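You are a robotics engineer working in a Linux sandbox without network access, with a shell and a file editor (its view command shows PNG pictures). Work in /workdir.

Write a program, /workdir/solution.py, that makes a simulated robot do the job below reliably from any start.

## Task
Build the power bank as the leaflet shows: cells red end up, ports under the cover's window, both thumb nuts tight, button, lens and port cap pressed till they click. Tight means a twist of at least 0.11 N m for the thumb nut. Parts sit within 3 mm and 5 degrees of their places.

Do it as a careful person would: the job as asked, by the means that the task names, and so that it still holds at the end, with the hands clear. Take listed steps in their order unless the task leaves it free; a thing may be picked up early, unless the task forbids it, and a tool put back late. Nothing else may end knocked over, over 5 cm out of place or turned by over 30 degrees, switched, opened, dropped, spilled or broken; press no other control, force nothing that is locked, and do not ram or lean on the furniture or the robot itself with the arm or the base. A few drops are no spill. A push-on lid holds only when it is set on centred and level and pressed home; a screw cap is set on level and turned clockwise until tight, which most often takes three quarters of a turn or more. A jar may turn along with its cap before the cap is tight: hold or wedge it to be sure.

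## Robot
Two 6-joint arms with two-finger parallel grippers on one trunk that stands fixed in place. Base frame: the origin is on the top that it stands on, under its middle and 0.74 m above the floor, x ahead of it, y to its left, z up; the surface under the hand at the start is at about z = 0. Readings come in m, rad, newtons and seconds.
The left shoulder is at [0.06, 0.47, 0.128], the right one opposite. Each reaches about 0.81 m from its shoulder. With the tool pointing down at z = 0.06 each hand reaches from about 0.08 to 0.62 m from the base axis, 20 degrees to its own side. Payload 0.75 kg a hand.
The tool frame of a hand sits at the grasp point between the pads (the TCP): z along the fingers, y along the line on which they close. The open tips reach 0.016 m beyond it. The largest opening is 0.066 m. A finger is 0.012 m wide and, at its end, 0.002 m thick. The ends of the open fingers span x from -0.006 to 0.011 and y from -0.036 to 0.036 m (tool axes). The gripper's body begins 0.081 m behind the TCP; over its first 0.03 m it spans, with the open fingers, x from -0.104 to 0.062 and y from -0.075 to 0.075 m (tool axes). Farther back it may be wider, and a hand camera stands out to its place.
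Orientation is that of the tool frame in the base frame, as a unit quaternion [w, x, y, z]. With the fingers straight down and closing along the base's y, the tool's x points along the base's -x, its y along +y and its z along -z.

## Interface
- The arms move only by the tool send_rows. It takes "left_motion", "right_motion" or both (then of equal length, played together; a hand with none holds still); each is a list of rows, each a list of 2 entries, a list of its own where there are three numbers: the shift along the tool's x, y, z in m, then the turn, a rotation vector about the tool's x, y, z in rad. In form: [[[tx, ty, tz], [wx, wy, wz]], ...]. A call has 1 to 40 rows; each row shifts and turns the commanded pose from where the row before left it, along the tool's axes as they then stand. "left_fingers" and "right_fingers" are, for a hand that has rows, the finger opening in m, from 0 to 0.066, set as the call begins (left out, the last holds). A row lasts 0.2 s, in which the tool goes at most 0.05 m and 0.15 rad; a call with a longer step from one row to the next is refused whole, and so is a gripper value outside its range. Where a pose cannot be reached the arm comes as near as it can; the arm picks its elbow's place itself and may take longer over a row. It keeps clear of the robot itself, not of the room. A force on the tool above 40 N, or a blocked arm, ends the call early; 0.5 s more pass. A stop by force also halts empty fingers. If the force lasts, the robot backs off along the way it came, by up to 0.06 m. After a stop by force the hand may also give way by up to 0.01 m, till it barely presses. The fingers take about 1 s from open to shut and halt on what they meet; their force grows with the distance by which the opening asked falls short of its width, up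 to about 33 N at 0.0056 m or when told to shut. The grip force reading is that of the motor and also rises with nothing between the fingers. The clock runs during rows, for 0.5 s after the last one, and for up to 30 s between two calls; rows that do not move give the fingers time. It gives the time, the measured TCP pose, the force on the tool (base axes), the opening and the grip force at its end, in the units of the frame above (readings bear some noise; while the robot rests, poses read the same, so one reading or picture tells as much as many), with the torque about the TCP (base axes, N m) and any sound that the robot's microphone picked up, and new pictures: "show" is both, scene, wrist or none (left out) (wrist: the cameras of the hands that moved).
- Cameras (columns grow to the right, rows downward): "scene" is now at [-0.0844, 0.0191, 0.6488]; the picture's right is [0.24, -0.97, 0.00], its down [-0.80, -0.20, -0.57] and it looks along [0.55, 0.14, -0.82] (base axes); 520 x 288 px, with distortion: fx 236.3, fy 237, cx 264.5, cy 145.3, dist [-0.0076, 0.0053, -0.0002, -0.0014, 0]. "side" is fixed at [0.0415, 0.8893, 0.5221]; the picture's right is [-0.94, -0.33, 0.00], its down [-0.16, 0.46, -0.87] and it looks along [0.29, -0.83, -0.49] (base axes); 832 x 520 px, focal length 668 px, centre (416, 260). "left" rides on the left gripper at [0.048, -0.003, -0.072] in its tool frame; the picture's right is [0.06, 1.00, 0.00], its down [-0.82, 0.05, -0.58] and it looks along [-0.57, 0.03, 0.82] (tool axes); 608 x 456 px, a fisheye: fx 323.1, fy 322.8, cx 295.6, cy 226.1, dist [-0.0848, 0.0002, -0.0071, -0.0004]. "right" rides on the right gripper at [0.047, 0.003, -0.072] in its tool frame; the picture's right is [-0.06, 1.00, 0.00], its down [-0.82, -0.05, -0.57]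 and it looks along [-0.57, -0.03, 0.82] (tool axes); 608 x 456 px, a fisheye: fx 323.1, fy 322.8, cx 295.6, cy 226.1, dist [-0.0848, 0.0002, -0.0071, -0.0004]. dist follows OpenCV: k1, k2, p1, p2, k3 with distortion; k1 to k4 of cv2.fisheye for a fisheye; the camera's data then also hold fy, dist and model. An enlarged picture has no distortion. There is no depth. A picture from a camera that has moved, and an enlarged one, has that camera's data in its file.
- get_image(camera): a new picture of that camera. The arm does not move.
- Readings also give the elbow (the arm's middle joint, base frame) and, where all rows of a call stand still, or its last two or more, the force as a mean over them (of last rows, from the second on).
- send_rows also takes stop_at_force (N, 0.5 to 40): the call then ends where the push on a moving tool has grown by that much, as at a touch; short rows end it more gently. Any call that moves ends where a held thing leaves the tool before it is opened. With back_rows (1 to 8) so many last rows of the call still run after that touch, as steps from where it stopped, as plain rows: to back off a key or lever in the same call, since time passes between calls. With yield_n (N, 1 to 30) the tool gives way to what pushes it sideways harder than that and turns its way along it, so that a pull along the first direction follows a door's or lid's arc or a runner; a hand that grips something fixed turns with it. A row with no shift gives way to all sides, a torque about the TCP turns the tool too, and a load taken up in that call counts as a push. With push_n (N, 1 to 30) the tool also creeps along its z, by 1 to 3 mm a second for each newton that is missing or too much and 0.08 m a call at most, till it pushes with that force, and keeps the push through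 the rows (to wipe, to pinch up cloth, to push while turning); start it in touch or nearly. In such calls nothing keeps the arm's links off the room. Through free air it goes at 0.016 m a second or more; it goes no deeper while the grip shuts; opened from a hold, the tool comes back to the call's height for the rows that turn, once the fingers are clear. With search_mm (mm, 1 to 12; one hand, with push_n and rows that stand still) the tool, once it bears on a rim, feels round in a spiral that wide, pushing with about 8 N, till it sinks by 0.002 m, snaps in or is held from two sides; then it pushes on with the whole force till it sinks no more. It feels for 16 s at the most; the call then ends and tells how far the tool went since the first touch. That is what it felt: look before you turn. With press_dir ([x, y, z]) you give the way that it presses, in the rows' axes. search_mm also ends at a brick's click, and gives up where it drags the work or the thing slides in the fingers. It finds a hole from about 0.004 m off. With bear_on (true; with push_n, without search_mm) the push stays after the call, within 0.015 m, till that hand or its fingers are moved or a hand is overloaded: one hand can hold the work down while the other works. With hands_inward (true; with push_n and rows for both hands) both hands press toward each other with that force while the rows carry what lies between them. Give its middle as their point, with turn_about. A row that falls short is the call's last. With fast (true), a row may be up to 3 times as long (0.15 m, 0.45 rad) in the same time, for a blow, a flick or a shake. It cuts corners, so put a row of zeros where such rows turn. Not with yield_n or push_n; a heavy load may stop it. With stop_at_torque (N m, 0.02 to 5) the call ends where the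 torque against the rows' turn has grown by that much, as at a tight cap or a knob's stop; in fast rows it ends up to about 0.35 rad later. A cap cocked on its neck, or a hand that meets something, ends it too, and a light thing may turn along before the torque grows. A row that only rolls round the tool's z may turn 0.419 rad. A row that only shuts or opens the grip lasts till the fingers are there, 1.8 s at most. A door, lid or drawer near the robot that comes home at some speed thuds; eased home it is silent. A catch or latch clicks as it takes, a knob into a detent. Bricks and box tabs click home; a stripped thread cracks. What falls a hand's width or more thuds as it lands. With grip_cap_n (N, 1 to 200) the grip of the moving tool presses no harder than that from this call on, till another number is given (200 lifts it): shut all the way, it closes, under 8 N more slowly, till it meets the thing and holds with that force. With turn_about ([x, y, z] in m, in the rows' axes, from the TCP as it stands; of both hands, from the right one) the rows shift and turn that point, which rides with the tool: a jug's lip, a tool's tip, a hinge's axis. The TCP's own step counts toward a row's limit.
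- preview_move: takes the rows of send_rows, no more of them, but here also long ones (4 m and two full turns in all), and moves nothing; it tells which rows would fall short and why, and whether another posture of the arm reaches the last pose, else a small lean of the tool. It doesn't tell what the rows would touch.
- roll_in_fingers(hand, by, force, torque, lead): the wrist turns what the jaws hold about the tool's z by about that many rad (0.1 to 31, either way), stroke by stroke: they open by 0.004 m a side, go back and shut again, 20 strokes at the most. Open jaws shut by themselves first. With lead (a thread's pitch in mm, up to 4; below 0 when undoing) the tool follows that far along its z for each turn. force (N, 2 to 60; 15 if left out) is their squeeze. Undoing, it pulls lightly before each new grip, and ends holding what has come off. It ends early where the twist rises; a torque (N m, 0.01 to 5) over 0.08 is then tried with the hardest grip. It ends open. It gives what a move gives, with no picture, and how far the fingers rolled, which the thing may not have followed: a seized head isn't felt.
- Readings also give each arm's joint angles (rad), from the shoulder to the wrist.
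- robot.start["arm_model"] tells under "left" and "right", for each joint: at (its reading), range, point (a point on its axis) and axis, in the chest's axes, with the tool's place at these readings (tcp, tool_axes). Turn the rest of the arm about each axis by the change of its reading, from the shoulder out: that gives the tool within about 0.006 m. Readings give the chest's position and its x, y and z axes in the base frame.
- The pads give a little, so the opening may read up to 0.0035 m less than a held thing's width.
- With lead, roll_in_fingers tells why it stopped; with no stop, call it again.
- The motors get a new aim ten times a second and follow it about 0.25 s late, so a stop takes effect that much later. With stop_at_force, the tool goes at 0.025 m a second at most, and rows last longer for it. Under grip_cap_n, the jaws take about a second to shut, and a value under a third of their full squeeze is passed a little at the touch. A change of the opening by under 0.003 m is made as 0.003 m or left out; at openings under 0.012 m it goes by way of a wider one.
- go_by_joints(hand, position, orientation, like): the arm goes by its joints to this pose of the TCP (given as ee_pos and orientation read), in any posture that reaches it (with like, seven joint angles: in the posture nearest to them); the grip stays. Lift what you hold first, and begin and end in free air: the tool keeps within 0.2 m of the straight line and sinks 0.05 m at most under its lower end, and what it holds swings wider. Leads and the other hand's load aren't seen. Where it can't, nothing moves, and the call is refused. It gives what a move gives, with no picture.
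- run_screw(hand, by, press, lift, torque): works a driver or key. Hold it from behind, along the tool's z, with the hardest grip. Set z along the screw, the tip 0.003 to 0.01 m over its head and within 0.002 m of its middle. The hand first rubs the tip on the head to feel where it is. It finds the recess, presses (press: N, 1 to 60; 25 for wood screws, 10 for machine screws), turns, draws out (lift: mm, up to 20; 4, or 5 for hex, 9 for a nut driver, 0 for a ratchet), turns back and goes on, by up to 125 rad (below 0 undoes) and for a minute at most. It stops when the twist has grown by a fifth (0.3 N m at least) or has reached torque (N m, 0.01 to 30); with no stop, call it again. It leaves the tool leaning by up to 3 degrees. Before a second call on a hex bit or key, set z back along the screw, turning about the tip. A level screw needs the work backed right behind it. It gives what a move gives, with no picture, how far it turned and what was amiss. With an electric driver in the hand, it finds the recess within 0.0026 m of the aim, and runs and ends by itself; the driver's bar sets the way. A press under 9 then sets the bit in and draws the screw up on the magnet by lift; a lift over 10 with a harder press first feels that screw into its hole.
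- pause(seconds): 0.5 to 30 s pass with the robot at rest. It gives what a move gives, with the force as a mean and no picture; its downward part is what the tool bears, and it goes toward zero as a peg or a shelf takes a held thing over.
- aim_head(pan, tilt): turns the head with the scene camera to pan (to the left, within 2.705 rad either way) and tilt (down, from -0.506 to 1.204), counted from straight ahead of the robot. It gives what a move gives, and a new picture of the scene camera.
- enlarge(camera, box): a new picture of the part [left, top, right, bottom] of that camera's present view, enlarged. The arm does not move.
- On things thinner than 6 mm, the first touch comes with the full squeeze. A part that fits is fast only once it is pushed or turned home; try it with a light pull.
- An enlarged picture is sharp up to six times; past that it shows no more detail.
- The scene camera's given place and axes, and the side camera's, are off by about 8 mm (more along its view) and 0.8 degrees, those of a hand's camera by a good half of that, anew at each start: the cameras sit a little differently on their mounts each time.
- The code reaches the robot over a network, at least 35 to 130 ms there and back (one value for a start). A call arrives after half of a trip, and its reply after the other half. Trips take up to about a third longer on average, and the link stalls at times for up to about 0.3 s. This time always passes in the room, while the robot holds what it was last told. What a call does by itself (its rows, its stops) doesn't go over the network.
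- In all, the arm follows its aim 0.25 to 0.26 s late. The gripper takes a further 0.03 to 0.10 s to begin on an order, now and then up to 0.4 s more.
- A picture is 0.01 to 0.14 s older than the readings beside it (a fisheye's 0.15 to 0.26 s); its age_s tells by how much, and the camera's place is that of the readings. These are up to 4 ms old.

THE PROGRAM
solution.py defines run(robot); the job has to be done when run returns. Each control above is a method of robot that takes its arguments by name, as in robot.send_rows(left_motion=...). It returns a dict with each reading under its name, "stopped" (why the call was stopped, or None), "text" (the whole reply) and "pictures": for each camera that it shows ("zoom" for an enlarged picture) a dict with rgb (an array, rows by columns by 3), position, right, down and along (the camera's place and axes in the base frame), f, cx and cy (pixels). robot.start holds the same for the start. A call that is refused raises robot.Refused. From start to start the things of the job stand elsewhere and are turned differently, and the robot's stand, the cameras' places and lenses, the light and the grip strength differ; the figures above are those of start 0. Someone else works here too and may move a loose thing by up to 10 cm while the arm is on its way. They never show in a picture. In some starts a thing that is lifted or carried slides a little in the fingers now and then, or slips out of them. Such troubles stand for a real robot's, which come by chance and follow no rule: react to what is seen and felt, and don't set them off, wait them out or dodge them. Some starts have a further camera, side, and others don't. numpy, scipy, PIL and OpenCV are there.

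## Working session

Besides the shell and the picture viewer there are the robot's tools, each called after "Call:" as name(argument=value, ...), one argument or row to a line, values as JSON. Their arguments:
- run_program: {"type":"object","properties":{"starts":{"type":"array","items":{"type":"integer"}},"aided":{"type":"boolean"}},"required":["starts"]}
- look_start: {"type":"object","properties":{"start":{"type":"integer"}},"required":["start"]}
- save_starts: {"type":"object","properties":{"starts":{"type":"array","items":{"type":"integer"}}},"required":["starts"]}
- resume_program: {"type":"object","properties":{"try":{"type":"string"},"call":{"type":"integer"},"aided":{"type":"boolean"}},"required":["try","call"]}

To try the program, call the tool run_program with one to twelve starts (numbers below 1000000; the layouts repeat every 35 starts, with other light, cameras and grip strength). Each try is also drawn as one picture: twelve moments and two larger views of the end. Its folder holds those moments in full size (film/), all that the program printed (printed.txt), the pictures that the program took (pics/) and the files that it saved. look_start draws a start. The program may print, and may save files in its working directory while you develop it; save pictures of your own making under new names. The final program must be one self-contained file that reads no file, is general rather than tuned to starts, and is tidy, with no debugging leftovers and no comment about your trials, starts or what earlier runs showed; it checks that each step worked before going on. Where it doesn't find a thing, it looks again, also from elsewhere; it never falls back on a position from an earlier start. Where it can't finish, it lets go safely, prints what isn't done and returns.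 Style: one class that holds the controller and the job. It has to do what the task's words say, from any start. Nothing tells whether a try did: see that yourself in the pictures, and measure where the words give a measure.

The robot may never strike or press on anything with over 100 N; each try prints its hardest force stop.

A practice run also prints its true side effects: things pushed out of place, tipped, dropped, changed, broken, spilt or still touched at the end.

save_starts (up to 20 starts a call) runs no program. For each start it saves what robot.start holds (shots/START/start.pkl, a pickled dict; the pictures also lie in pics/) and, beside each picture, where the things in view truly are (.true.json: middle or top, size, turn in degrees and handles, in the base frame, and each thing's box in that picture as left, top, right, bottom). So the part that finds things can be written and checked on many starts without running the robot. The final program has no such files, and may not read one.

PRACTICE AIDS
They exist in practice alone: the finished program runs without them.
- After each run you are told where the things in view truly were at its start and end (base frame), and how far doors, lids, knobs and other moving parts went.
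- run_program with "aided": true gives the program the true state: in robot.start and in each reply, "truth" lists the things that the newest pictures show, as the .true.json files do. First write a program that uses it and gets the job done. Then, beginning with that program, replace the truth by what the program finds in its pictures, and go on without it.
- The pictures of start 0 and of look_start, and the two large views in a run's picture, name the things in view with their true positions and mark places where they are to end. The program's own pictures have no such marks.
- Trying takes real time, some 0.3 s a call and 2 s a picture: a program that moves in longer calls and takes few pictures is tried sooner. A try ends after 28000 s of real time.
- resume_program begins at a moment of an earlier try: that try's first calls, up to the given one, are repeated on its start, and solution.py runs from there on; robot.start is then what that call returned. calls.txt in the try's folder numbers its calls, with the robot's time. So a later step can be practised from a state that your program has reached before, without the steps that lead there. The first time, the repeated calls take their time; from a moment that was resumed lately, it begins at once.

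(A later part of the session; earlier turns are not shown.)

```bash
cd /workdir && cat src/c_ctl.py
```

```text
# ---------------------------------------------------------------- the job

# An arm's calibration: joint offsets, the place and turn of its foot, those of its camera's mount.
CALIBRATION_SPREAD = np.r_[[0.008] * 3, [0.04] * 3, [0.012, 0.012, 0.005], [0.008, 0.008, 0.015], [0.004] * 3, [0.008] * 3]
VIEW_NOISE = np.r_[[0.13 * MM] * 3, [0.0005] * 3]
TRAVEL = 0.19                                     # a tool height above everything on the mat
# Tool poses that show each hand camera the mat: the place, then yaw, lean and tip in degrees.
CALIBRATION_POSES = {
    "left": (((0.31, 0.14, 0.21), 0, -12, 0), ((0.29, 0.15, 0.19), -45, 0, 0), ((0.308, 0.17, 0.17), -90, 0, 0),
             ((0.29, 0.20, 0.18), -90, 25, 0), ((0.30, 0.06, 0.17), -90, 5, 0), ((0.308, 0.10, 0.18), -90, -25, 0),
             ((0.22, 0.14, 0.18), -90, 0, 25), ((0.37, 0.16, 0.18), -90, 0, -25), ((0.30, 0.28, 0.18), -90, -8, 0),
             ((0.308, 0.18, 0.18), 60, -8, 0), ((0.33, 0.27, 0.21), 0, -15, 0)),
    "right": (((0.30, -0.05, 0.20), 0, -12, 0), ((0.26, -0.07, 0.17), 45, 0, 0), ((0.26, -0.11, 0.16), 90, 15, 0),
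              ((0.26, -0.03, 0.16), 90, -15, 0), ((0.32, -0.06, 0.16), 90, 0, 22), ((0.19, -0.05, 0.16), 70, 0, -22),
              ((0.22, -0.05, 0.14), 10, 10, 0))}
PARK = (0.33, 0.42, 0.24)                         # from the robot's base, to the arm's own side
SEEK = np.array([(0, 0), (0, 0), (1, 0), (-1, 0), (0, 1), (0, -1)]) * 1.2 * MM      # offsets for a part that does not go in
GAPE, RELEASE = 5 * MM, 3 * MM                    # how far each finger stands off a part before and after a grip


class Unfinished(Exception):
    """A step that could not be done."""


class Mishap(Exception):
    """Something went wrong that another try can put right."""


class PowerBankBuilder:
    """Calibrates the arms, then fetches and fits the parts in the leaflet's order."""

    def __init__(self, robot):
        self.robot = robot
        self.left, self.right = self.arms = [
            SimpleNamespace(name=name, side=side, q=None, aim=None, way=np.zeros(6), trim=np.zeros((2, 6)), opening=OPEN,
                            width=OPEN, force=np.zeros(3), adrift=False, rested=True, held=None, gripped=None, grip_width=0.0, foot=np.eye(4), mount=None,
                            calibration=np.zeros(18), sightings=[])
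            for name, side in (("left", 1), ("right", -1))]
        self.parts, self.base = [], frame(BASE)
        self.read(robot.start)
        for arm in self.arms:
            arm.mount = inverse(forward(arm.side, arm.q)) @ given_pose(self.picture(arm.name))
            self.lose_aim(arm)

    # ---- readings and moves

    def read(self, reply):
        """Takes in a reply. The joint angles are refined by the finer reading of the tool's pose."""
        for arm in self.arms:
            q = np.delete(reply[arm.name + "_joint angles"], 2)
            told = frame(reply[arm.name + "_ee_pos"])
            told[:3, :3] = Rotation.from_quat(np.roll(reply[arm.name + "_orientation"], -1)).as_matrix()
            pose, slope = slopes(lambda joints: forward(arm.side, joints), q)
            weighted = slope.T * np.r_[[1e8] * 3, [1e6] * 3]
            arm.q = q + np.linalg.solve(weighted @ slope + 2e6 * np.eye(6), weighted @ gap(pose, told))
            arm.width = reply[arm.name + "_grip_width"]
            arm.force = np.array(reply[arm.name + "_ft_force"])
        return reply

    def tool(self, arm, q=None, calibration=None):
        """The tool's true pose on the mat."""
        c = arm.calibration if calibration is None else calibration
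        return frame(c[6:9], c[9:12]) @ arm.foot @ forward(arm.side, (arm.q if q is None else q) + c[:6])

    def mount(self, arm, calibration=None):
        c = arm.calibration if calibration is None else calibration
        return frame(c[12:15], c[15:]) @ arm.mount

    def joints(self, arm, pose):
        """The joint readings at which the tool truly has this pose."""
        c = arm.calibration
        return joints_for(arm.side, inverse(frame(c[6:9], c[9:12]) @ arm.foot) @ pose) - c[:6]

    def reaches(self, arm, pose):
        q = self.joints(arm, pose)
        return bool(np.all(q > JOINT_LOW) and np.all(q < JOINT_HIGH) and q[2] + arm.calibration[2] > 0.4)

    def send(self, arm, aims, fingers=None, **options):
        """Runs the arm through these joint aims, one row each."""
        rows, pose = [], forward(arm.side, arm.aim)
        for aim in aims:
            target = forward(arm.side, aim)
            change = step(pose, target)
            count = int(max(np.linalg.norm(change[:3]) / 0.048, np.linalg.norm(change[3:]) / 0.145)) + 1
            stops = [between(pose, target, part / count) for part in range(count + 1)]
            rows += [step(a, b).reshape(2, 3).tolist() for a, b in zip(stops, stops[1:])]
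            pose, arm.aim = target, aim
        if fingers is not None:
            arm.opening = options[arm.name + "_fingers"] = float(np.clip(fingers, 0, OPEN))
        arm.rested = False
        for first in range(0, len(rows), 40):
            reply = self.read(self.robot.send_rows(**{arm.name + "_motion": rows[first:first + 40]}, **options))
            if reply["stopped"] or "out of reach" in reply["text"]:
                self.lose_aim(arm)
                break
        if arm.held is not None and arm.width < 0.5 * arm.grip_width:
            arm.held = None
            raise Mishap("it slipped out of the fingers")
        return reply

    def lose_aim(self, arm):
        """After a move that the robot steered itself, its aim is known only to be near the tool."""
        arm.aim, arm.way, arm.adrift = arm.q.copy(), np.zeros(6), True

    def lag(self, arm, q):
        return friction_lag(arm.side, q, arm.way) + arm.trim[0] + arm.way * arm.trim[1]

    def follow(self, arm, path, free=True, **options):
        """Runs the arm through these joint angles, aiming ahead of them by what friction holds back."""
        aims, last = [], arm.q
        for q in path:
            moved = np.abs(q - last) > 0.0015
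            arm.way = np.where(moved, np.sign(q - last), arm.way)
            last = np.where(moved, q, last)
            aims.append(q + self.lag(arm, q))
        moved = np.abs(path[-1] - arm.q) > 0.01
        reply = self.send(arm, aims, **options)
        if free and not arm.adrift and not reply["stopped"]:
            arm.trim += np.array([np.ones(6), arm.way]) * moved * np.clip(path[-1] - arm.q, -0.006, 0.006) * 0.15
        return reply

    def move(self, arm, *poses, pace=0.04, **options):
        """Moves the tool in straight lines through the poses, by pace a row, and eases into the last."""
        path, start = [], self.tool(arm)
        for pose in poses:
            change = gap(start, pose)
            swing = np.abs(self.joints(arm, pose) - self.joints(arm, start)).max()
            count = int(max(np.linalg.norm(change[:3]) / pace, max(swing, np.linalg.norm(change[3:])) / 0.13)) + 1
            parts = np.arange(1, count + 1) / count
            if pose is poses[-1] and np.linalg.norm(change[:3]) / count > 0.012:
                parts = np.r_[parts[:-1], 1 - 0.3 / count, 1]
            path += [self.joints(arm, self.blend(arm, start, pose, part)) for part in parts]
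            start = pose
        return self.follow(arm, path, **options)

    def blend(self, arm, start, end, part):
        """A pose on the way; the wrist turns the way round that its joints allow."""
        first, last = self.joints(arm, start), self.joints(arm, end)
        if np.abs(last - first)[3:].max() < 0.5:
            return between(start, end, part)
        pose = self.tool(arm, first + part * (last - first))
        pose[:3, 3] = start[:3, 3] + part * (end[:3, 3] - start[:3, 3])
        return self.within_reach(arm, pose)

    def anchor(self, arm):
        """In free air, makes the robot's aim a known one again."""
        aim = arm.q + self.lag(arm, arm.q)
        pose = forward(arm.side, aim)
        try:
            self.read(self.robot.go_by_joints(
                hand=arm.name, position=pose[:3, 3].tolist(), like=np.insert(arm.q, 2, 0).tolist(),
                orientation=np.roll(Rotation.from_matrix(pose[:3, :3]).as_quat(), 1).tolist()))
            arm.aim, arm.adrift = aim, False
        except self.robot.Refused:
            pass

    # ---- pictures

    def picture(self, camera, box=None):
        if box is None:
            return self.robot.get_image(camera=camera)["pictures"][camera]
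        return self.robot.enlarge(camera=camera, box=[int(side) for side in box])["pictures"]["zoom"]

    def look(self, arm, box=None):
        """A view of the hand's camera once the arm is at rest, with the fingers masked out."""
        if not arm.rested:
            self.read(self.robot.pause(seconds=0.5))
            arm.rested = True
        mount = self.mount(arm)
        holding = arm.held is not None
        fingers = [carried(inverse(mount), corners) for corners in finger_points(arm.width + holding * 1.5 * MM)]
        view = make_view(self.picture(arm.name, box), self.tool(arm) @ mount, fingers)
        view.any_step = 0.5 * holding
        return view

    def close_look(self, arm, wide, points):
        """An enlarged view of the points."""
        spots = pixels(wide, points)
        size = np.array(wide.clear.shape[::-1])
        side = np.clip(np.ptp(spots, axis=0).max() + 24, 104, size[1])
        corner = np.clip((spots.min(0) + spots.max(0) - side) / 2, 0, size - side)
        view = self.look(arm, np.r_[corner, corner + side])
        view.centre += 0.5 * view.focal / wide.focal
        return view

    # ---- calibration

    def find_mat(self):
        """Places the mat roughly from the head camera, by its blue and its orange plate."""
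        picture = self.picture("scene")
        view, grain, low = make_view(picture, given_pose(picture)), 4 * MM, np.array([-0.05, -0.6])
        colours, shown = mosaic([view], grid(low, (0.75, 0.9), grain, MAT_TOP))
        red, green, blue = np.moveaxis(colours / (colours.sum(2, keepdims=True) + 30), 2, 0)
        evidence = np.where(blue - np.maximum(green, red + 0.06) > 0.04, 1.0, -0.6 * (colours.sum(2) > 170)) * shown
        size = np.round((MAT_HIGH - MAT_LOW) / grain).astype(int)
        best = (0, None)
        for yaw in np.arange(-20, 21, 2) * DEG:
            template = np.zeros(size + 50, np.float32)
            corners = carried(frame(turn=(0, 0, yaw)), [(x, y, 0) for x, y in ((1, 1), (1, -1), (-1, -1), (-1, 1))]
                              * np.r_[size / 2, 0])[:, :2] + (size + 49) / 2
            cv2.fillConvexPoly(template, np.round(corners[:, ::-1]).astype(np.int32), 1)
            score = cv2.matchTemplate(evidence.astype(np.float32), template, cv2.TM_CCORR) / template.sum()
            if score.max() > best[0]:
                middle = low + (np.array(np.unravel_index(score.argmax(), score.shape)) + (size + 49) / 2) * grain
                best = score.max(), frame((*middle, 0), (0, 0, yaw)) @ frame((*(MAT_LOW + MAT_HIGH) / -2, 0))
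        if best[0] < 0.15:
            return False
        guesses = [fit([view], mat_edges, pose, (0.02, 0.02, 0.001, 0.002, 0.002, 0.05), 8 * MM)
                   for pose in scan(view, mat_edges, [best[1]], 0.03)]
        mat = max(guesses, key=lambda guess: guess.share).pose
        for arm in self.arms:
            arm.foot = inverse(frame((*mat[:2, 3], 0), (0, 0, yaw_of(mat))))
        return True

    def solve_calibration(self, arm):
        """Fits the arm's calibration to all its sightings of the mat and gives its covariance."""
        for _ in range(2):
            information = np.diag(CALIBRATION_SPREAD ** -2)
            pull = -information @ arm.calibration
            for q, camera, weight in arm.sightings:
                pose, slope = slopes(lambda c: self.tool(arm, q, c) @ self.mount(arm, c), arm.calibration)
                miss = gap(pose, camera)
                weight = weight / (1 + miss @ weight @ miss / 30) if len(arm.sightings) > 3 else weight
                information += slope.T @ weight @ slope
                pull += slope.T @ weight @ miss
            arm.calibration = arm.calibration + np.linalg.solve(information, pull)
        return np.linalg.inv(information)

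    def sight_mat(self, arm, covariance):
        """Measures the camera's pose against the mat and adds it to the arm's sightings, if the fit is good."""
        view = self.look(arm)
        slope = slopes(lambda c: self.tool(arm, None, c) @ self.mount(arm, c), arm.calibration)[1]
        spread = np.sqrt(np.diag(slope @ covariance @ slope.T)) + VIEW_NOISE
        doubt = 2 * (spread[:3].max() + 0.25 * spread[3:].max())
        pivot = frame((*view.pose[:2, 3], 0))
        model = lambda eye: placed(inverse(pivot), mat_edges(eye + pivot[:3, 3]))
        starts = [pivot]
        if doubt > 5 * MM:
            turns = [pivot @ frame(turn=(0, 0, yaw)) for yaw in np.array((0, -1.2, 1.2)) * spread[5]]
            starts = scan(view, model, turns, min(doubt, 0.045), 6)
        found = max((fit([view], model, start, (0.02,) * 3 + (0.06,) * 3, min(doubt + 2 * MM, 7 * MM)) for start in starts),
                    key=lambda guess: guess.share * guess.count, default=None)
        if found is None or found.share < 0.5:
            return None
        camera = pivot @ inverse(found.pose) @ view.pose
        lever = np.eye(6)
        lever[:3, 3:] = np.cross(camera[:3, 3] - pivot[:3, 3], np.eye(3))
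        scatter = lever @ np.linalg.inv(found.information + np.eye(6)) @ lever.T + np.diag(VIEW_NOISE ** 2)
        arm.sightings.append((arm.q, camera, np.linalg.inv(scatter)))
        return view

    def within_reach(self, arm, pose):
        """The pose, drawn toward the shoulder as far as needed."""
        toward = carried(arm.foot, SHOULDER * (1, arm.side, 1))[:2] - pose[:2, 3]
        for part in np.arange(0, 0.5, 0.01):
            if self.reaches(arm, shifted(pose, *(toward * part))):
                break
        return shifted(pose, *(toward * part))

    def park(self, arm):
        pose = arm.foot @ tool_pose(np.multiply(PARK, (1, arm.side, 1)), 0)
        if np.linalg.norm(gap(self.tool(arm), pose)[:2]) > 0.1:
            self.travel(arm, pose)

    def column(self, arm, pose, height):
        """Poses that rise from a pose to a height, as straight up as the arm's reach allows."""
        rise = height - pose[2, 3]
        count = int(rise / 0.05) + 1 if rise > 0.01 else 0
        poses = [self.within_reach(arm, shifted(pose, z=rise * (index + 1) / count)) for index in range(count)]
        return poses[-1:] if count and np.allclose(poses[-1][:2, 3], pose[:2, 3]) else poses

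    def travel(self, arm, pose, height=TRAVEL, **options):
        """Goes to a pose by way of a safe height."""
        if arm.adrift:
            self.move(arm, *self.column(arm, self.tool(arm), height) or [self.tool(arm)])
            self.anchor(arm)
        return self.move(arm, *self.column(arm, self.tool(arm), height), *self.column(arm, pose, height)[::-1], pose, **options)

    def calibrate(self, arm):
        """Shows the camera the mat from all sides and gives the views."""
        covariance, views = np.diag(CALIBRATION_SPREAD ** 2), []
        for place, *angles in CALIBRATION_POSES[arm.name] * 2:
            if len(arm.sightings) == len(CALIBRATION_POSES[arm.name]):
                break
            self.travel(arm, self.within_reach(arm, tool_pose(place, *np.radians(angles))), height=0.14)
            view = self.sight_mat(arm, covariance)
            if view:
                covariance = self.solve_calibration(arm)
                views.append(view)
        if len(views) < 5:
            raise Unfinished(f"the {arm.name} hand's camera does not find the mat")
        for view, (_, camera, _) in zip(views, arm.sightings):
            view.pose = camera
        return views
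```

```bash
cd /workdir && cat src/d_hand.py
```

```text
    # ---- fine moves

    def line_up(self, arm, pose, point, above=0.0, length=0.0, tolerance=0.55 * MM):
        """Stops the tool so that the shoulder alone, in lowering it by above, brings its point onto that of the pose.

        The heavy joints stick and slip, so the wrist takes out what they miss. Length is how far
        from the point a turn about the vertical matters. Gives the miss that is left.
        """
        goal = self.joints(arm, pose)
        slope = slopes(lambda q: self.tool(arm, q) @ frame(point), goal)[1]
        slope *= np.array([1, 1, 1, 0.02, 0.02, length + 0.005])[:, None]
        lift = np.eye(6)[1] * above / slope[2, 1]
        self.follow(arm, [(arm.q + goal + lift) / 2] + [goal + lift] * 3)
        for attempt in range(7):
            off = arm.q - goal
            off[1] -= slope[2] @ off / slope[2, 1]
            miss = np.linalg.norm((slope @ off)[[0, 1, 5]])
            height = slope[2] @ (arm.q - goal) - above
            self.note("line", attempt, 1000 * (slope @ off)[[0, 1, 5]], round(1000 * height, 1))
            if (miss < tolerance * (1 + 0.1 * attempt) and abs(height) < max(MM, 0.4 * above)) or attempt == 6:
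                return miss
            change, fine = np.zeros(6), [1, 3, 4, 5][:3 + (length > 0)]
            change[fine] = np.linalg.lstsq(slope[:, fine], slope @ (goal + lift - arm.q), rcond=None)[0]
            tilt = np.linalg.norm(slope[3:5] @ (goal + lift - arm.q - change)) / 0.02
            change[1] *= abs(height) > max(0.7 * MM, 0.3 * above)
            if tilt > 0.018 + 0.004 * attempt:
                change = goal + lift - arm.q
            self.nudge(arm, change)

    def nudge(self, arm, change, rows=2, **options):
        """Turns some joints a little and lets the others rest."""
        turned, heavy = np.abs(change) > 0.0007, np.array([False, True, True, False, False, False])
        start, before = arm.q, self.lag(arm, arm.q)
        arm.way = np.where(turned, np.sign(change), arm.way * ~heavy)
        aim = self.lag(arm, start) + np.where(heavy, start, arm.aim - before)
        reply = self.send(arm, [aim + change * turned * min(row / rows, 1) for row in range(1, rows + 2)], **options)
        self.note("   nudge", 1000 * change, 1000 * (arm.q - start))
        return reply

    def lower(self, arm, depth, **options):
        """Lowers the tool by the shoulder alone."""
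        slope = slopes(lambda q: self.tool(arm, q), arm.q)[1]
        return self.nudge(arm, -np.eye(6)[1] * depth / slope[2, 1], 2 + int(depth / (4 * MM)), **options)

    def fingers(self, arm, opening, **options):
        return self.send(arm, [arm.aim], opening, **options)

    # ---- grips

    def obstacles(self, without, near):
        """Points on all that stands near a place."""
        points = np.vstack([FIXTURES] + [carried(part.pose, part.kind.skin) for part in self.parts if part is not without])
        return points[np.linalg.norm(points[:, :2] - near[:2], axis=1) < 0.15]

    def room(self, arm, pose, kind, gape, obstacles):
        """Rates a pose of the hand round a part by the room that it has, and by how easy it is for the arm."""
        if pose[2, 2] > -0.1 or not self.reaches(arm, pose) or not self.reaches(arm, shifted(pose, z=0.04)):
            return -1.0
        widest = min(kind.width + 2 * gape, OPEN)
        corners = carried(pose, np.vstack([*finger_points(widest), HAND_CORNERS]))
        above_floor = (corners[:, 2] - floor_under(corners)).min()
        room = min(hand_distance(carried(inverse(pose), obstacles), kind.width, widest).min(initial=1), 3 * above_floor)
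        q = self.joints(arm, pose) + arm.calibration[:6]
        room = min(room, 0.03 * (q[2] - 0.7))
        strain = 0.3 * abs(q[5]) + abs(q[3]) + 3 * max(0.7 - q[4], 0) + 3 * np.arccos(-pose[2, 2])
        return min(room, 0.004 + 0.1 * min(room, 0.012)) - 0.0005 * strain

    def plan(self, arm, part, seat, leans):
        """The best grip for taking a part from where it is to a seat: its rating, the hand's pose on the part,
        and the poses of the part, among those that look alike, at both ends."""
        kind, plans = part.kind, []
        here, there = self.obstacles(part, part.pose[:3, 3]), self.obstacles(part, seat[:3, 3])
        for lean in leans:
            for yaw in (-90, 90)[:1 + (len(kind.alike) == 1)]:
                grip = tool_pose(kind.grip * UP, yaw * DEG, lean * DEG) @ frame(-PAD)
                ends = [max(((self.room(arm, pose @ turn @ grip, kind, gape, obstacles), pose @ turn) for turn in kind.alike),
                            key=lambda entry: entry[0])
                        for pose, gape, obstacles in ((part.pose, GAPE, here), (seat, RELEASE, there))]
                rating = min(ends[0][0], ends[1][0]) + 0.2 * (ends[0][0] + ends[1][0])
                plans.append(SimpleNamespace(rating=rating, grip=grip, start=ends[0][1], seat=ends[1][1], lean=lean))
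        return max(plans, key=lambda plan: plan.rating)

    def measure(self, arm, kind, pose, spread, reach):
        """Fits a part's pose to a view of the hand's camera, and again to an enlarged one."""
        wide = self.look(arm)
        rough = fit([wide], kind.edges, pose, spread, reach)
        close = self.close_look(arm, wide, carried(rough.pose, kind.skin))
        found = fit([close], kind.edges, rough.pose, spread, 1 * MM)
        self.note("measure", kind.name, 1000 * step(pose, found.pose), round(rough.share, 2), round(found.share, 2))
        self.fits.append((self.robot.n, kind.name, found.pose, close.pose))
        return found

    def pick(self, arm, part, plan):
        kind = part.kind
        self.travel(arm, plan.start @ plan.grip @ frame((0, 0, -0.035)), fingers=OPEN)
        found = self.measure(arm, kind, plan.start, (0.005, 0.005, 0.0002, 0.002, 0.002, 0.1 * (not kind.round) + 1e-4), 4 * MM)
        part.pose = found.pose
        pose = part.pose @ plan.grip
        self.move(arm, pose @ frame((0, 0, -0.018)), fingers=min(kind.width + 2 * GAPE, OPEN))
        self.line_up(arm, pose, PAD, 0.018, tolerance=1 * MM)
        self.lower(arm, self.tool(arm)[2, 3] - pose[2, 3])
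        self.note("at grip", 1000 * step(pose, self.tool(arm)))
        reply = self.fingers(arm, 0, grip_cap_n=kind.squeeze if kind.squeeze < 33 else 200)
        self.note("shut", arm.width, reply[arm.name + "_grasp_force"], 1000 * step(pose, self.tool(arm)))
        if not kind.width - 4 * MM < arm.width < kind.width + 2 * MM:
            raise Mishap("the fingers did not close on it")
        arm.held, arm.grip_width = inverse(self.tool(arm)) @ part.pose, arm.width
        arm.held = arm.gripped = shifted(arm.held, y=-carried(arm.held, kind.grip * UP)[1])
        self.move(arm, shifted(self.tool(arm), z=0.025), pace=0.008)

    def measure_held(self, arm, kind, wide):
        """Measures how the part lies in the fingers, in which it may have slid."""
        pose = self.tool(arm) @ arm.gripped
        spread = (0.001, 0.001, 0.001, 0.02, 0.02, 0.02 * (not kind.round) + 1e-4)
        view = self.close_look(arm, wide, np.vstack([carried(shifted(pose, z=slide), kind.skin) for slide in (0, -0.008)]))
        found = fit([view], kind.edges, pose, spread, 1.5 * MM)
        for slide in ((0, 0, -3), (0, 0, -6), (0, 0, -9), (3, 0, -2), (-3, 0, -2), (0, 3, -2), (0, -3, -2), (0, 0, 3)):
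            other = fit([view], kind.edges, shifted(pose, *np.multiply(slide, MM)), spread, 2 * MM)
            if other.share > found.share + 0.06:
                found = other
        self.note("held", kind.name, 1000 * step(pose, found.pose), round(found.share, 2), "pad", 1000 * (carried(inverse(self.tool(arm)) @ found.pose, kind.grip * UP) - PAD))
        self.fits.append((self.robot.n, kind.name, found.pose, view.pose))
        arm.held = inverse(self.tool(arm)) @ found.pose

    def measure_guide(self, arm, kind, guide, wide):
        """The base's pose as the guide shows it; the stack has some play."""
        edges = placed(self.base, guide(carried(inverse(self.base), wide.pose[:3, 3])))
        view = self.close_look(arm, wide, edges[:, :3])
        hide(view, carried(inverse(view.pose) @ self.tool(arm) @ arm.held, kind.skin * 1.05))
        found = fit([view], guide, self.base, (0.001, 0.001, 0.0001, 1e-4, 1e-4, 0.01), 2 * MM)
        self.note("guide", 1000 * step(self.base, found.pose), round(found.share, 2), found.count)
        self.fits.append((self.robot.n, [s.guide for s in STAGES].index(guide), found.pose, view.pose))
        return found.pose if found.share > 0.6 and found.count > 15 else self.base

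    def off_seat(self, arm, seat):
        """How far the held part is to the side of a seat, and how far above it."""
        off = gap(seat, self.tool(arm) @ arm.held)
        return np.hypot(*off[:2]), off[2]

    def aim_at(self, arm, stage, seat, aside):
        """Measures the held part and its guide, lines them up, and gives the seat's measured pose."""
        kind, wide = stage.kind, self.look(arm)
        self.measure_held(arm, kind, wide)
        if stage.guide:
            seat = self.measure_guide(arm, kind, stage.guide, wide) @ inverse(self.base) @ seat
        mouth = shifted(seat, *aside, stage.entry)
        self.line_up(arm, mouth @ inverse(arm.held), arm.held[:3, 3], 0.005, kind.half[1] * (not kind.round))
        return seat

    def overlook(self, arm, stage, seat):
        """The tool's pose over a seat from which the camera sees the guide beside the held part."""
        pose = shifted(seat, z=stage.entry + 0.02) @ inverse(arm.held)
        return shifted(pose, *(-pose[:2, 0] * (stage.guide is not None) * stage.kind.half[0]))

    def hover(self, arm, stage, seat):
        safe = ROD_TOP + 0.025 + self.tool(arm)[2, 3] - (self.tool(arm) @ arm.held)[2, 3]
        self.travel(arm, self.overlook(arm, stage, seat), height=safe)

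    def insert(self, arm, stage, planned):
        """Lowers the held part onto its seat."""
        depth = min(stage.entry, 0.007)
        for aside in SEEK:
            seat = self.aim_at(arm, stage, planned, aside)
            mouth, end = shifted(seat, z=stage.entry), shifted(seat, z=stage.drop)
            self.lower(arm, self.off_seat(arm, mouth)[1] + depth)
            self.note("in", 1000 * gap(mouth, self.tool(arm) @ arm.held), arm.force)
            side, height = self.off_seat(arm, mouth)
            if side < 3 * MM and height < -0.5 * depth:
                self.move(arm, end @ inverse(arm.held), pace=0.006, free=False)
                self.note("down", 1000 * gap(end, self.tool(arm) @ arm.held), arm.force, arm.width)
                side, height = self.off_seat(arm, end)
                if side < 3 * MM and height < 3 * MM:
                    return
            self.note("JAM")
            self.move(arm, shifted(self.tool(arm), z=0.01 - self.off_seat(arm, mouth)[1]), pace=0.008, free=False)
            self.move(arm, self.overlook(arm, stage, planned))
        raise Mishap("it does not go in")

    def inspect(self, stage):
        """Looks at the stack from above, measures its rods, and gives the fit of the part that was put on."""
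        arm = self.left
        self.travel(arm, tool_pose(BASE + (-0.005, 0, 0.16), 0, 24 * DEG), height=0.16, fingers=OPEN)
        wide = self.look(arm)
        view = self.close_look(arm, wide, carried(self.base, skin(rectangle(0.03, 0.06), 0.06, 0.11, 0.05)))
        view.any_step = 0.5
        rods = fit([view], rod_edges, self.base, (0.001, 0.001, 0.0001, 1e-4, 1e-4, 0.015), 2.5 * MM)
        self.note("rods", 1000 * step(frame(BASE), rods.pose), round(rods.share, 2))
        if rods.share > 0.7:
            self.base = rods.pose
        view.any_step, seat = 0.0, self.base @ stage.seat
        found = fit([view], stage.kind.edges, seat, (0.001, 0.001, 0.002, 0.01, 0.01, 0.02), 2 * MM)
        self.note("inspect", stage.kind.name, 1000 * step(seat, found.pose), round(found.share, 2))
        self.fits.append((self.robot.n, stage.kind.name, found.pose, view.pose))
        return found

    def set_down(self, arm, part, seat):
        pose = seat @ inverse(arm.held)
        self.travel(arm, shifted(pose, z=0.02))
        self.line_up(arm, pose, PAD, 0.012, tolerance=2 * MM)
        self.lower(arm, self.tool(arm)[2, 3] - pose[2, 3] + 0.7 * MM)
        self.note("set", 1000 * gap(seat, self.tool(arm) @ arm.held), arm.force)

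    def release(self, arm, part):
        self.fingers(arm, min(part.kind.width + 2 * RELEASE, OPEN))
        part.pose, arm.held = self.tool(arm) @ arm.held, None
        self.move(arm, shifted(self.tool(arm), z=0.03), pace=0.012)
```

```bash
cd /workdir && cat dev/harness.py dev/off.py dev/t18.py dev/build.py dev/lg.sh dev/fv.py solution.py
```

```text
import pickle,time,sys,traceback,os
import main
from main import *
np.set_printoptions(precision=2,suppress=True,linewidth=200)
KINDS={k.name:k for k in vars(main).values() if isinstance(k,SimpleNamespace) and hasattr(k,'edges')}
class Pk(pickle.Pickler):
    def persistent_id(s,o): return o.name if isinstance(o,SimpleNamespace) and hasattr(o,'edges') else None
class Un(pickle.Unpickler):
    def persistent_load(s,n): return KINDS[n]
LOG=sys.stdout if os.getcwd() in('/workdir','/workdir/dev') else open('log.txt','w')
class Proxy:
    def __init__(s,robot,n=0): s._r=robot;s.n=n;s.start=robot.start;s.Refused=robot.Refused;s.log=[];s.last=robot.start;s.clock=robot.start.get('clock',0)
    def __getattr__(s,name):
        f=getattr(s._r,name)
        def call(**k):
            s.n+=1
            try: r=f(**k)
            except s._r.Refused as e: print('REFUSED',s.n,name,e);raise
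            s.log.append((s.n,name,k,{a:b for a,b in r.items() if a!='pictures'}))
            if 'clock' in r: s.last=r;s.clock=r['clock']
            if r['stopped']: print('  [%d] stopped: %s'%(s.n,r['stopped'][:150]),file=LOG)
            odd={a:b for a,b in r.items() if 'sound' in a or 'heard' in a}
            if odd or name in('roll_in_fingers',) or 'push_n' in k: print(s.n,'TEXT',odd,' | '.join(l for l in r['text'].split('\n') if not l.startswith(('left_','right_','chest','head pan'))),file=LOG)
            return r
        return call
class Dev(PowerBankBuilder):
    def __init__(s,robot,state=None):
        s.looks=[];s.moves=[];s.fits=[]
        if state is None: super().__init__(Proxy(robot))
        else:
            n,d=state;s.__dict__.update(d);s.robot=Proxy(robot,n)
    def look(s,arm,box=None):
        v=super().look(arm,box);v.n=s.robot.n
        s.looks.append(dict(n=s.robot.n,arm=arm.name,q=arm.q.copy(),width=arm.width,box=box,view=v));return v
    def send(s,arm,aims,*a,**k):
        q0=arm.q.copy();r=super().send(arm,aims,*a,**k)
        s.moves.append(dict(n=s.robot.n,arm=arm.name,q0=q0,q=arm.q.copy(),aims=np.array(aims),way=arm.way.copy(),trim=arm.trim.copy(),force=arm.force,stopped=r['stopped']));return r
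    def note(s,*w): print(s.robot.n,*w,file=LOG,flush=True)
    def checkpoint(s,name):
        d={k:v for k,v in s.__dict__.items() if k not in('robot','looks','moves','fits')}
        Pk(open(f'ck_{name}.pkl','wb')).dump((s.robot.n,d));print(f'== {name}: call {s.robot.n} clock {s.robot.clock:.0f}',flush=True)
    def dump(s):
        for l in s.looks:
            v=l.pop('view',None)
            if v is not None: l.update(pose=v.pose,centre=v.centre)
        Pk(open('dev.pkl','wb')).dump(dict(looks=s.looks,moves=s.moves,fits=s.fits,arms=s.arms,calls=s.robot.log,parts=getattr(s,'parts',[])))
def go(robot,job,state=None):
    b=Dev(robot,Un(open(state,'rb')).load() if state else None);t=time.process_time()
    try: job(b)
    except Exception: print(traceback.format_exc())
    finally: b.dump();print('cpu %.1f clock %.0f calls %d'%(time.process_time()-t,b.robot.clock,b.robot.n))
def peek(b,arm,target,size,yaw,lean,dist,ang=15,tip=0):
    T=tool_pose((0,0,0),yaw*DEG,lean*DEG,tip*DEG);local=np.array([.048-dist*np.sin(ang*DEG),0,-.072+dist*np.cos(ang*DEG)])
    T[:3,3]=np.array(target)-T[:3,:3]@local;T=b.within_reach(arm,T)
    if np.linalg.norm(T[:2,3]-b.tool(arm)[:2,3])>.1 or abs(b.joints(arm,T)-arm.q)[5]>.5: b.travel(arm,T,height=.17)
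    else: b.move(arm,T)
    w=b.look(arm);pts=np.array(target)+np.array([(x,y,z) for x in(-1,1) for y in(-1,1) for z in(-1,1)])*size
    return w,b.close_look(arm,w,pts)

def P(kind,x,y,z,yaw=0): return SimpleNamespace(kind=kind,pose=frame((x,y,z),(0,0,yaw*DEG)))
def do(b,part,k,leans=(0,-8,8,-16,16),keep=False):
    arm=b.left;st=STAGES[k]
    for k in range(3):
        try:
            plan=b.plan(arm,part,shifted(b.base@st.seat,z=st.drop),leans);b.note('PLAN',part.kind.name,round(plan.rating*1000,1),plan.lean,round(yaw_of(plan.start)/DEG),round(yaw_of(plan.seat)/DEG))
            assert plan.rating>-.003
            b.pick(arm,part,plan);seat=shifted(plan.seat,z=-st.drop);b.hover(arm,st,seat)
            if keep: return seat
            b.insert(arm,st,seat);b.release(arm,part);part.pose=seat;b.inspect(st);return plan
        except Mishap as e:
            b.note('MISHAP',e);print('MISHAP',b.robot.n,e)
            if arm.held is not None: raise
    raise Unfinished
def relay(b,arm,part,seat,leans=(0,-8,8,-16,16)):
    for k in range(3):
        try:
            plan=b.plan(arm,part,seat,leans);b.note('PLAN',part.kind.name,round(plan.rating*1000,1),plan.lean,round(yaw_of(plan.start)/DEG),round(yaw_of(plan.seat)/DEG))
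            assert plan.rating>-.003
            b.pick(arm,part,plan);b.set_down(arm,part,plan.seat);b.release(arm,part);part.pose=plan.seat;return
        except Mishap as e: b.note('MISHAP',e);print('MISHAP',b.robot.n,e)
import sys,glob,json,pickle,os,time;sys.path.insert(0,'/workdir/dev')
from main import *
from harness import Un,KINDS
from mont import mont
np.set_printoptions(precision=2,suppress=True,linewidth=200)
class Run:
    def __init__(s,d):
        s.d=d=d if '/' in d else sorted(glob.glob('/workdir/runs/'+d))[-1];s.__dict__.update(Un(open(d+'/dev.pkl','rb')).load());s.b=PowerBankBuilder.__new__(PowerBankBuilder);s.arm={a.name:a for a in s.arms};s.look={l['n']:l for l in s.looks}
        fs=sorted(glob.glob(d+'/pics/*.png'),key=lambda f:int(os.path.basename(f).split('_')[0]));ns=[c[0] for c in s.calls if c[1] in('get_image','enlarge','aim_head')];s.files=dict(zip(ns[::-1],fs[::-1]))
        s.start=int(d.split('start')[-1].split('_')[0])
    def pic(s,n):
        f=s.files[n];p=json.load(open(f[:-4]+'.json'));p['rgb']=cv2.imread(f)[...,::-1].copy();return p
    def view(s,n,final=True):
        l=s.look[n];a=s.arm[l['arm']];m=s.b.mount(a);pose=s.b.tool(a,l['q'])@m if final else l['pose']
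        for q,c,_ in a.sightings:
            if final and np.allclose(q,l['q']): pose=c
        v=make_view(s.pic(n),pose,[carried(inverse(m),c) for c in finger_points(l['width'])]);v.centre=l['centre'];v.n=n;v.tool=pose@inverse(m);return v
    def truth(s):
        th=json.load(open(f'/workdir/shots/{s.start%35}/pics/000_scene.true.json'))['things']
        o=[x for x in th if x['name']=='contact plate'][0]['centre'][1]-.01
        for x in th: x['centre'][1]-=o
        return th
def draw(v,model=None,pose=None,scale=1,im=None,col=(255,0,255),mask=False):
    if im is None: im=cv2.resize(v.rgb[...,::-1],None,fx=scale,fy=scale,interpolation=cv2.INTER_CUBIC)
    if mask:
        for c in cv2.findContours(v.clear,cv2.RETR_LIST,cv2.CHAIN_APPROX_NONE)[0]: cv2.polylines(im,[(c*scale).astype(np.int32)],True,(0,255,255),1)
    if model is not None:
        e,p,n=edges_in(v,model,np.eye(4) if pose is None else pose)
        for q in p: cv2.circle(im,tuple(np.round(((q+.5)*scale-.5)*8).astype(int)),8,col,-1,cv2.LINE_AA,3)
    return im
def plan_view(v,z,lo,hi,g):
    p=grid(lo,hi,g,z);return (*mosaic([v],p),p)
def ortho(v,c,z,w,h,grain,gain=1):
    im,ok,_=plan_view(v,z,(c[0]-w/2,c[1]-h/2),(c[0]+w/2,c[1]+h/2),grain);return np.clip(im[::-1,::-1,::-1]*gain*(.5+.5*ok[::-1,::-1,None]),0,255).astype(np.uint8)

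def recal(r,ns=None):
    for a in r.arms:
        ls=[l for l in r.looks if l['arm']==a.name and l['box'] is None];vs=[r.view(l['n']) for l in ls];a.sightings=[]
        for l,v in zip(ls,vs):
            a.q=l['q'];r.b.look=lambda arm:v;r.b.sight_mat(a,np.eye(18)*1e-9)
        r.b.solve_calibration(a);r.b.solve_calibration(a)
        print(a.name,len(a.sightings),np.array([gap(r.b.tool(a,q)@r.b.mount(a),cam) for q,cam,w in a.sightings]).std(0)*1000);a.sightings=[]
from off import *
def rests(k,lift=0):
    if not k.round: return [frame((0,0,lift),(0,0,y*DEG)) for y in range(0,360//len(k.alike),4 if k is not CAP else 10)]
    return [np.eye(4)]
def lying(k): return [frame((0,0,k.half[0]),(0,0,y*DEG))@frame(turn=(np.pi/2,0,0))@frame((0,0,-k.height/2)) for y in range(0,360 if k is NUT else 180,6 if k is CELL else 22)]
for d in sys.argv[1:]:
    r=Run(d);ls=[l for l in r.looks if l['box'] is None and l['n']<100];ls=[l for l in ls if l['arm']=='left'][-9:]+[l for l in ls if l['arm']=='right'][-3:];vs=[r.view(l['n']) for l in ls]
    print(d,[(t['name'][:9],*(np.array(t['centre'][:2])*1000).round().astype(int).tolist(),t['yaw']) for t in r.truth() if t['name'] in('cell cage','orange case','spacer','thumb nut')])
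    p=grid((.1,-.3),(.5,.62),.0015);p[...,2]=floor_under(p)
    for k,R,n in [(CASE,rests(CASE),3),(CAGE,rests(CAGE),3),(COVER,rests(COVER,.012),3),(PLATE,rests(PLATE,.012),3),(BOARD,rests(BOARD,.012),3),(CELL,rests(CELL),10),(CELL,lying(CELL),3),(CAP,rests(CAP),4)]+[(k,rests(k)+lying(k),6) for k in(NUT,LENS,BUTTON,SPACER)]:
        t0=time.time();P=matches(vs,k.edges,R,p,n)
        print(' %.1fs'%(time.time()-t0),k.name,' '.join('%.2f(%.0f,%.0f%s)'%(s,*carried(q,k.height/2*UP)[:2]*1000,',L'*int(q[2,2]<.5) if k.round else ',%.0f'%(yaw_of(q)/DEG)) for s,q in P))
import glob
open('/workdir/dev/main.py','w').write(''.join(open(f).read() for f in sorted(glob.glob('/workdir/src/*.py'))))
#!/bin/bash
grep -v nudge /workdir/runs/$1/log.txt | cut -c1-${2:-150} | awk '/ line /{l=$0;next}{if(l)print l;l="";print}'
from off import *
# fv.py RUN cols width [w] n...  : overlays of recorded fits
r=Run(sys.argv[1]);ims=[];F={f[0]:f for f in r.fits};ns=[int(a) for a in sys.argv[4:]] or sorted(F)
for n in ns:
    v=r.view(n,False);f=F.get(n) or F.get(n+1)
    im=draw(v,KINDS[f[1]].edges if f[1] in KINDS else STAGES[f[1]].guide,f[2],mask=True) if f else draw(v);cv2.putText(im,str(n),(3,32),0,1.1,(0,255,255),2);ims.append(im)
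mont(ims,'/workdir/tmp/a.jpg',int(sys.argv[2]),int(sys.argv[3]))
import sys; sys.path.insert(0,'/workdir/dev')
from harness import *
def job(b):
    R=b.right
    for p in ((.334,-.152,.009),(.382,-.152,.009),(.201,-.084,.006),(.441,-.139,.014)):
        for yaw,lean in ((0,5),(90,15),(-90,15)):
            peek(b,R,p,(.013,.013,.013),yaw,lean,.17)
def run(robot): go(robot,job,'/workdir/runs/023_start12/ck_cal.pkl')
```

```bash
cd /workdir; ls runs; ls start0 start0/pics; cat dev/mont.py; cat dev/t17.py
```

```text
003_start0
004_start0
005_start0
005_start1
006_start0
007_start0
007_start1
008_start0
008_start24
009_start0
009_start24
010_start0
011_start0
012_start0
013_start0
014_start0
014_start1
015_start0
015_start1
016_start0
017_start0
018_start0
019_start0
020_start0
021_start0
022_start0
023_start0
023_start10
023_start12
023_start13
023_start18
023_start24
023_start32
023_start7
024_start0
025_start0
026_start12
start0:
pics

start0/pics:
000_left.json
000_left.png
000_right.json
000_right.png
000_scene.json
000_scene.png
000_side.json
000_side.png
import sys,cv2,glob,numpy as np,os
def mont(files,out,cols=3,w=608,flip=False):
    ims=[]
    for f in files:
        im=cv2.imread(f) if isinstance(f,str) else f
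        im=cv2.resize(im,(w,int(im.shape[0]*w/im.shape[1])),interpolation=cv2.INTER_AREA)
        if flip: im=im[::-1,::-1].copy()
        if isinstance(f,str): cv2.putText(im,os.path.basename(f)[:-4],(3,14),0,0.5,(0,255,255),1)
        ims.append(im)
    h=max(i.shape[0] for i in ims)
    ims=[np.pad(i,((0,h-i.shape[0]),(0,0),(0,0))) for i in ims]
    while len(ims)%cols: ims.append(np.zeros_like(ims[0]))
    cv2.imwrite(out,np.vstack([np.hstack(ims[i:i+cols]) for i in range(0,len(ims),cols)]))
if __name__=='__main__':
    mont(sys.argv[3:],'/workdir/tmp/a.jpg',int(sys.argv[1]),int(sys.argv[2]))
from off import *
ims=[]
for d in sorted(glob.glob('/workdir/runs/023_start*')):
    r=Run(d);ls=[l for l in r.looks if l['box'] is None and l['n']<100];vs=[r.view(l['n']) for l in ls]
    lo,hi=(.14,-.24),(.5,.58);best=None
    for v in vs:
        c,ok,p=plan_view(v,.01,lo,hi,.001);ray=p-v.pose[:3,3];w=ok*(-ray[...,2]/np.linalg.norm(ray,axis=2))**2/np.linalg.norm(ray,axis=2)
        if best is None: best,im=w,c
        else: m=w>best;im[m]=c[m];best=np.maximum(best,w)
    im=np.ascontiguousarray(im[::-1,::-1,::-1]).astype(np.uint8);cv2.putText(im,str(r.start),(3,32),0,1.1,(0,255,255),2);ims.append(im)
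mont(ims,'/workdir/tmp/a.jpg',2,820)
```

View /workdir/start0/pics/000_side.png

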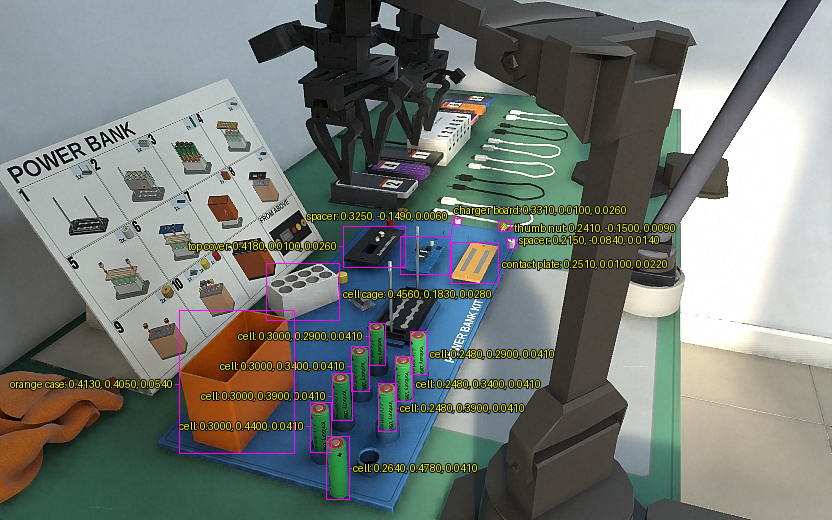

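```bash
cd /workdir/dev && python3 build.py && time python3 t17.py
```

```text
real	0m14.457s
user	0m14.391s
sys	0m0.569s
```

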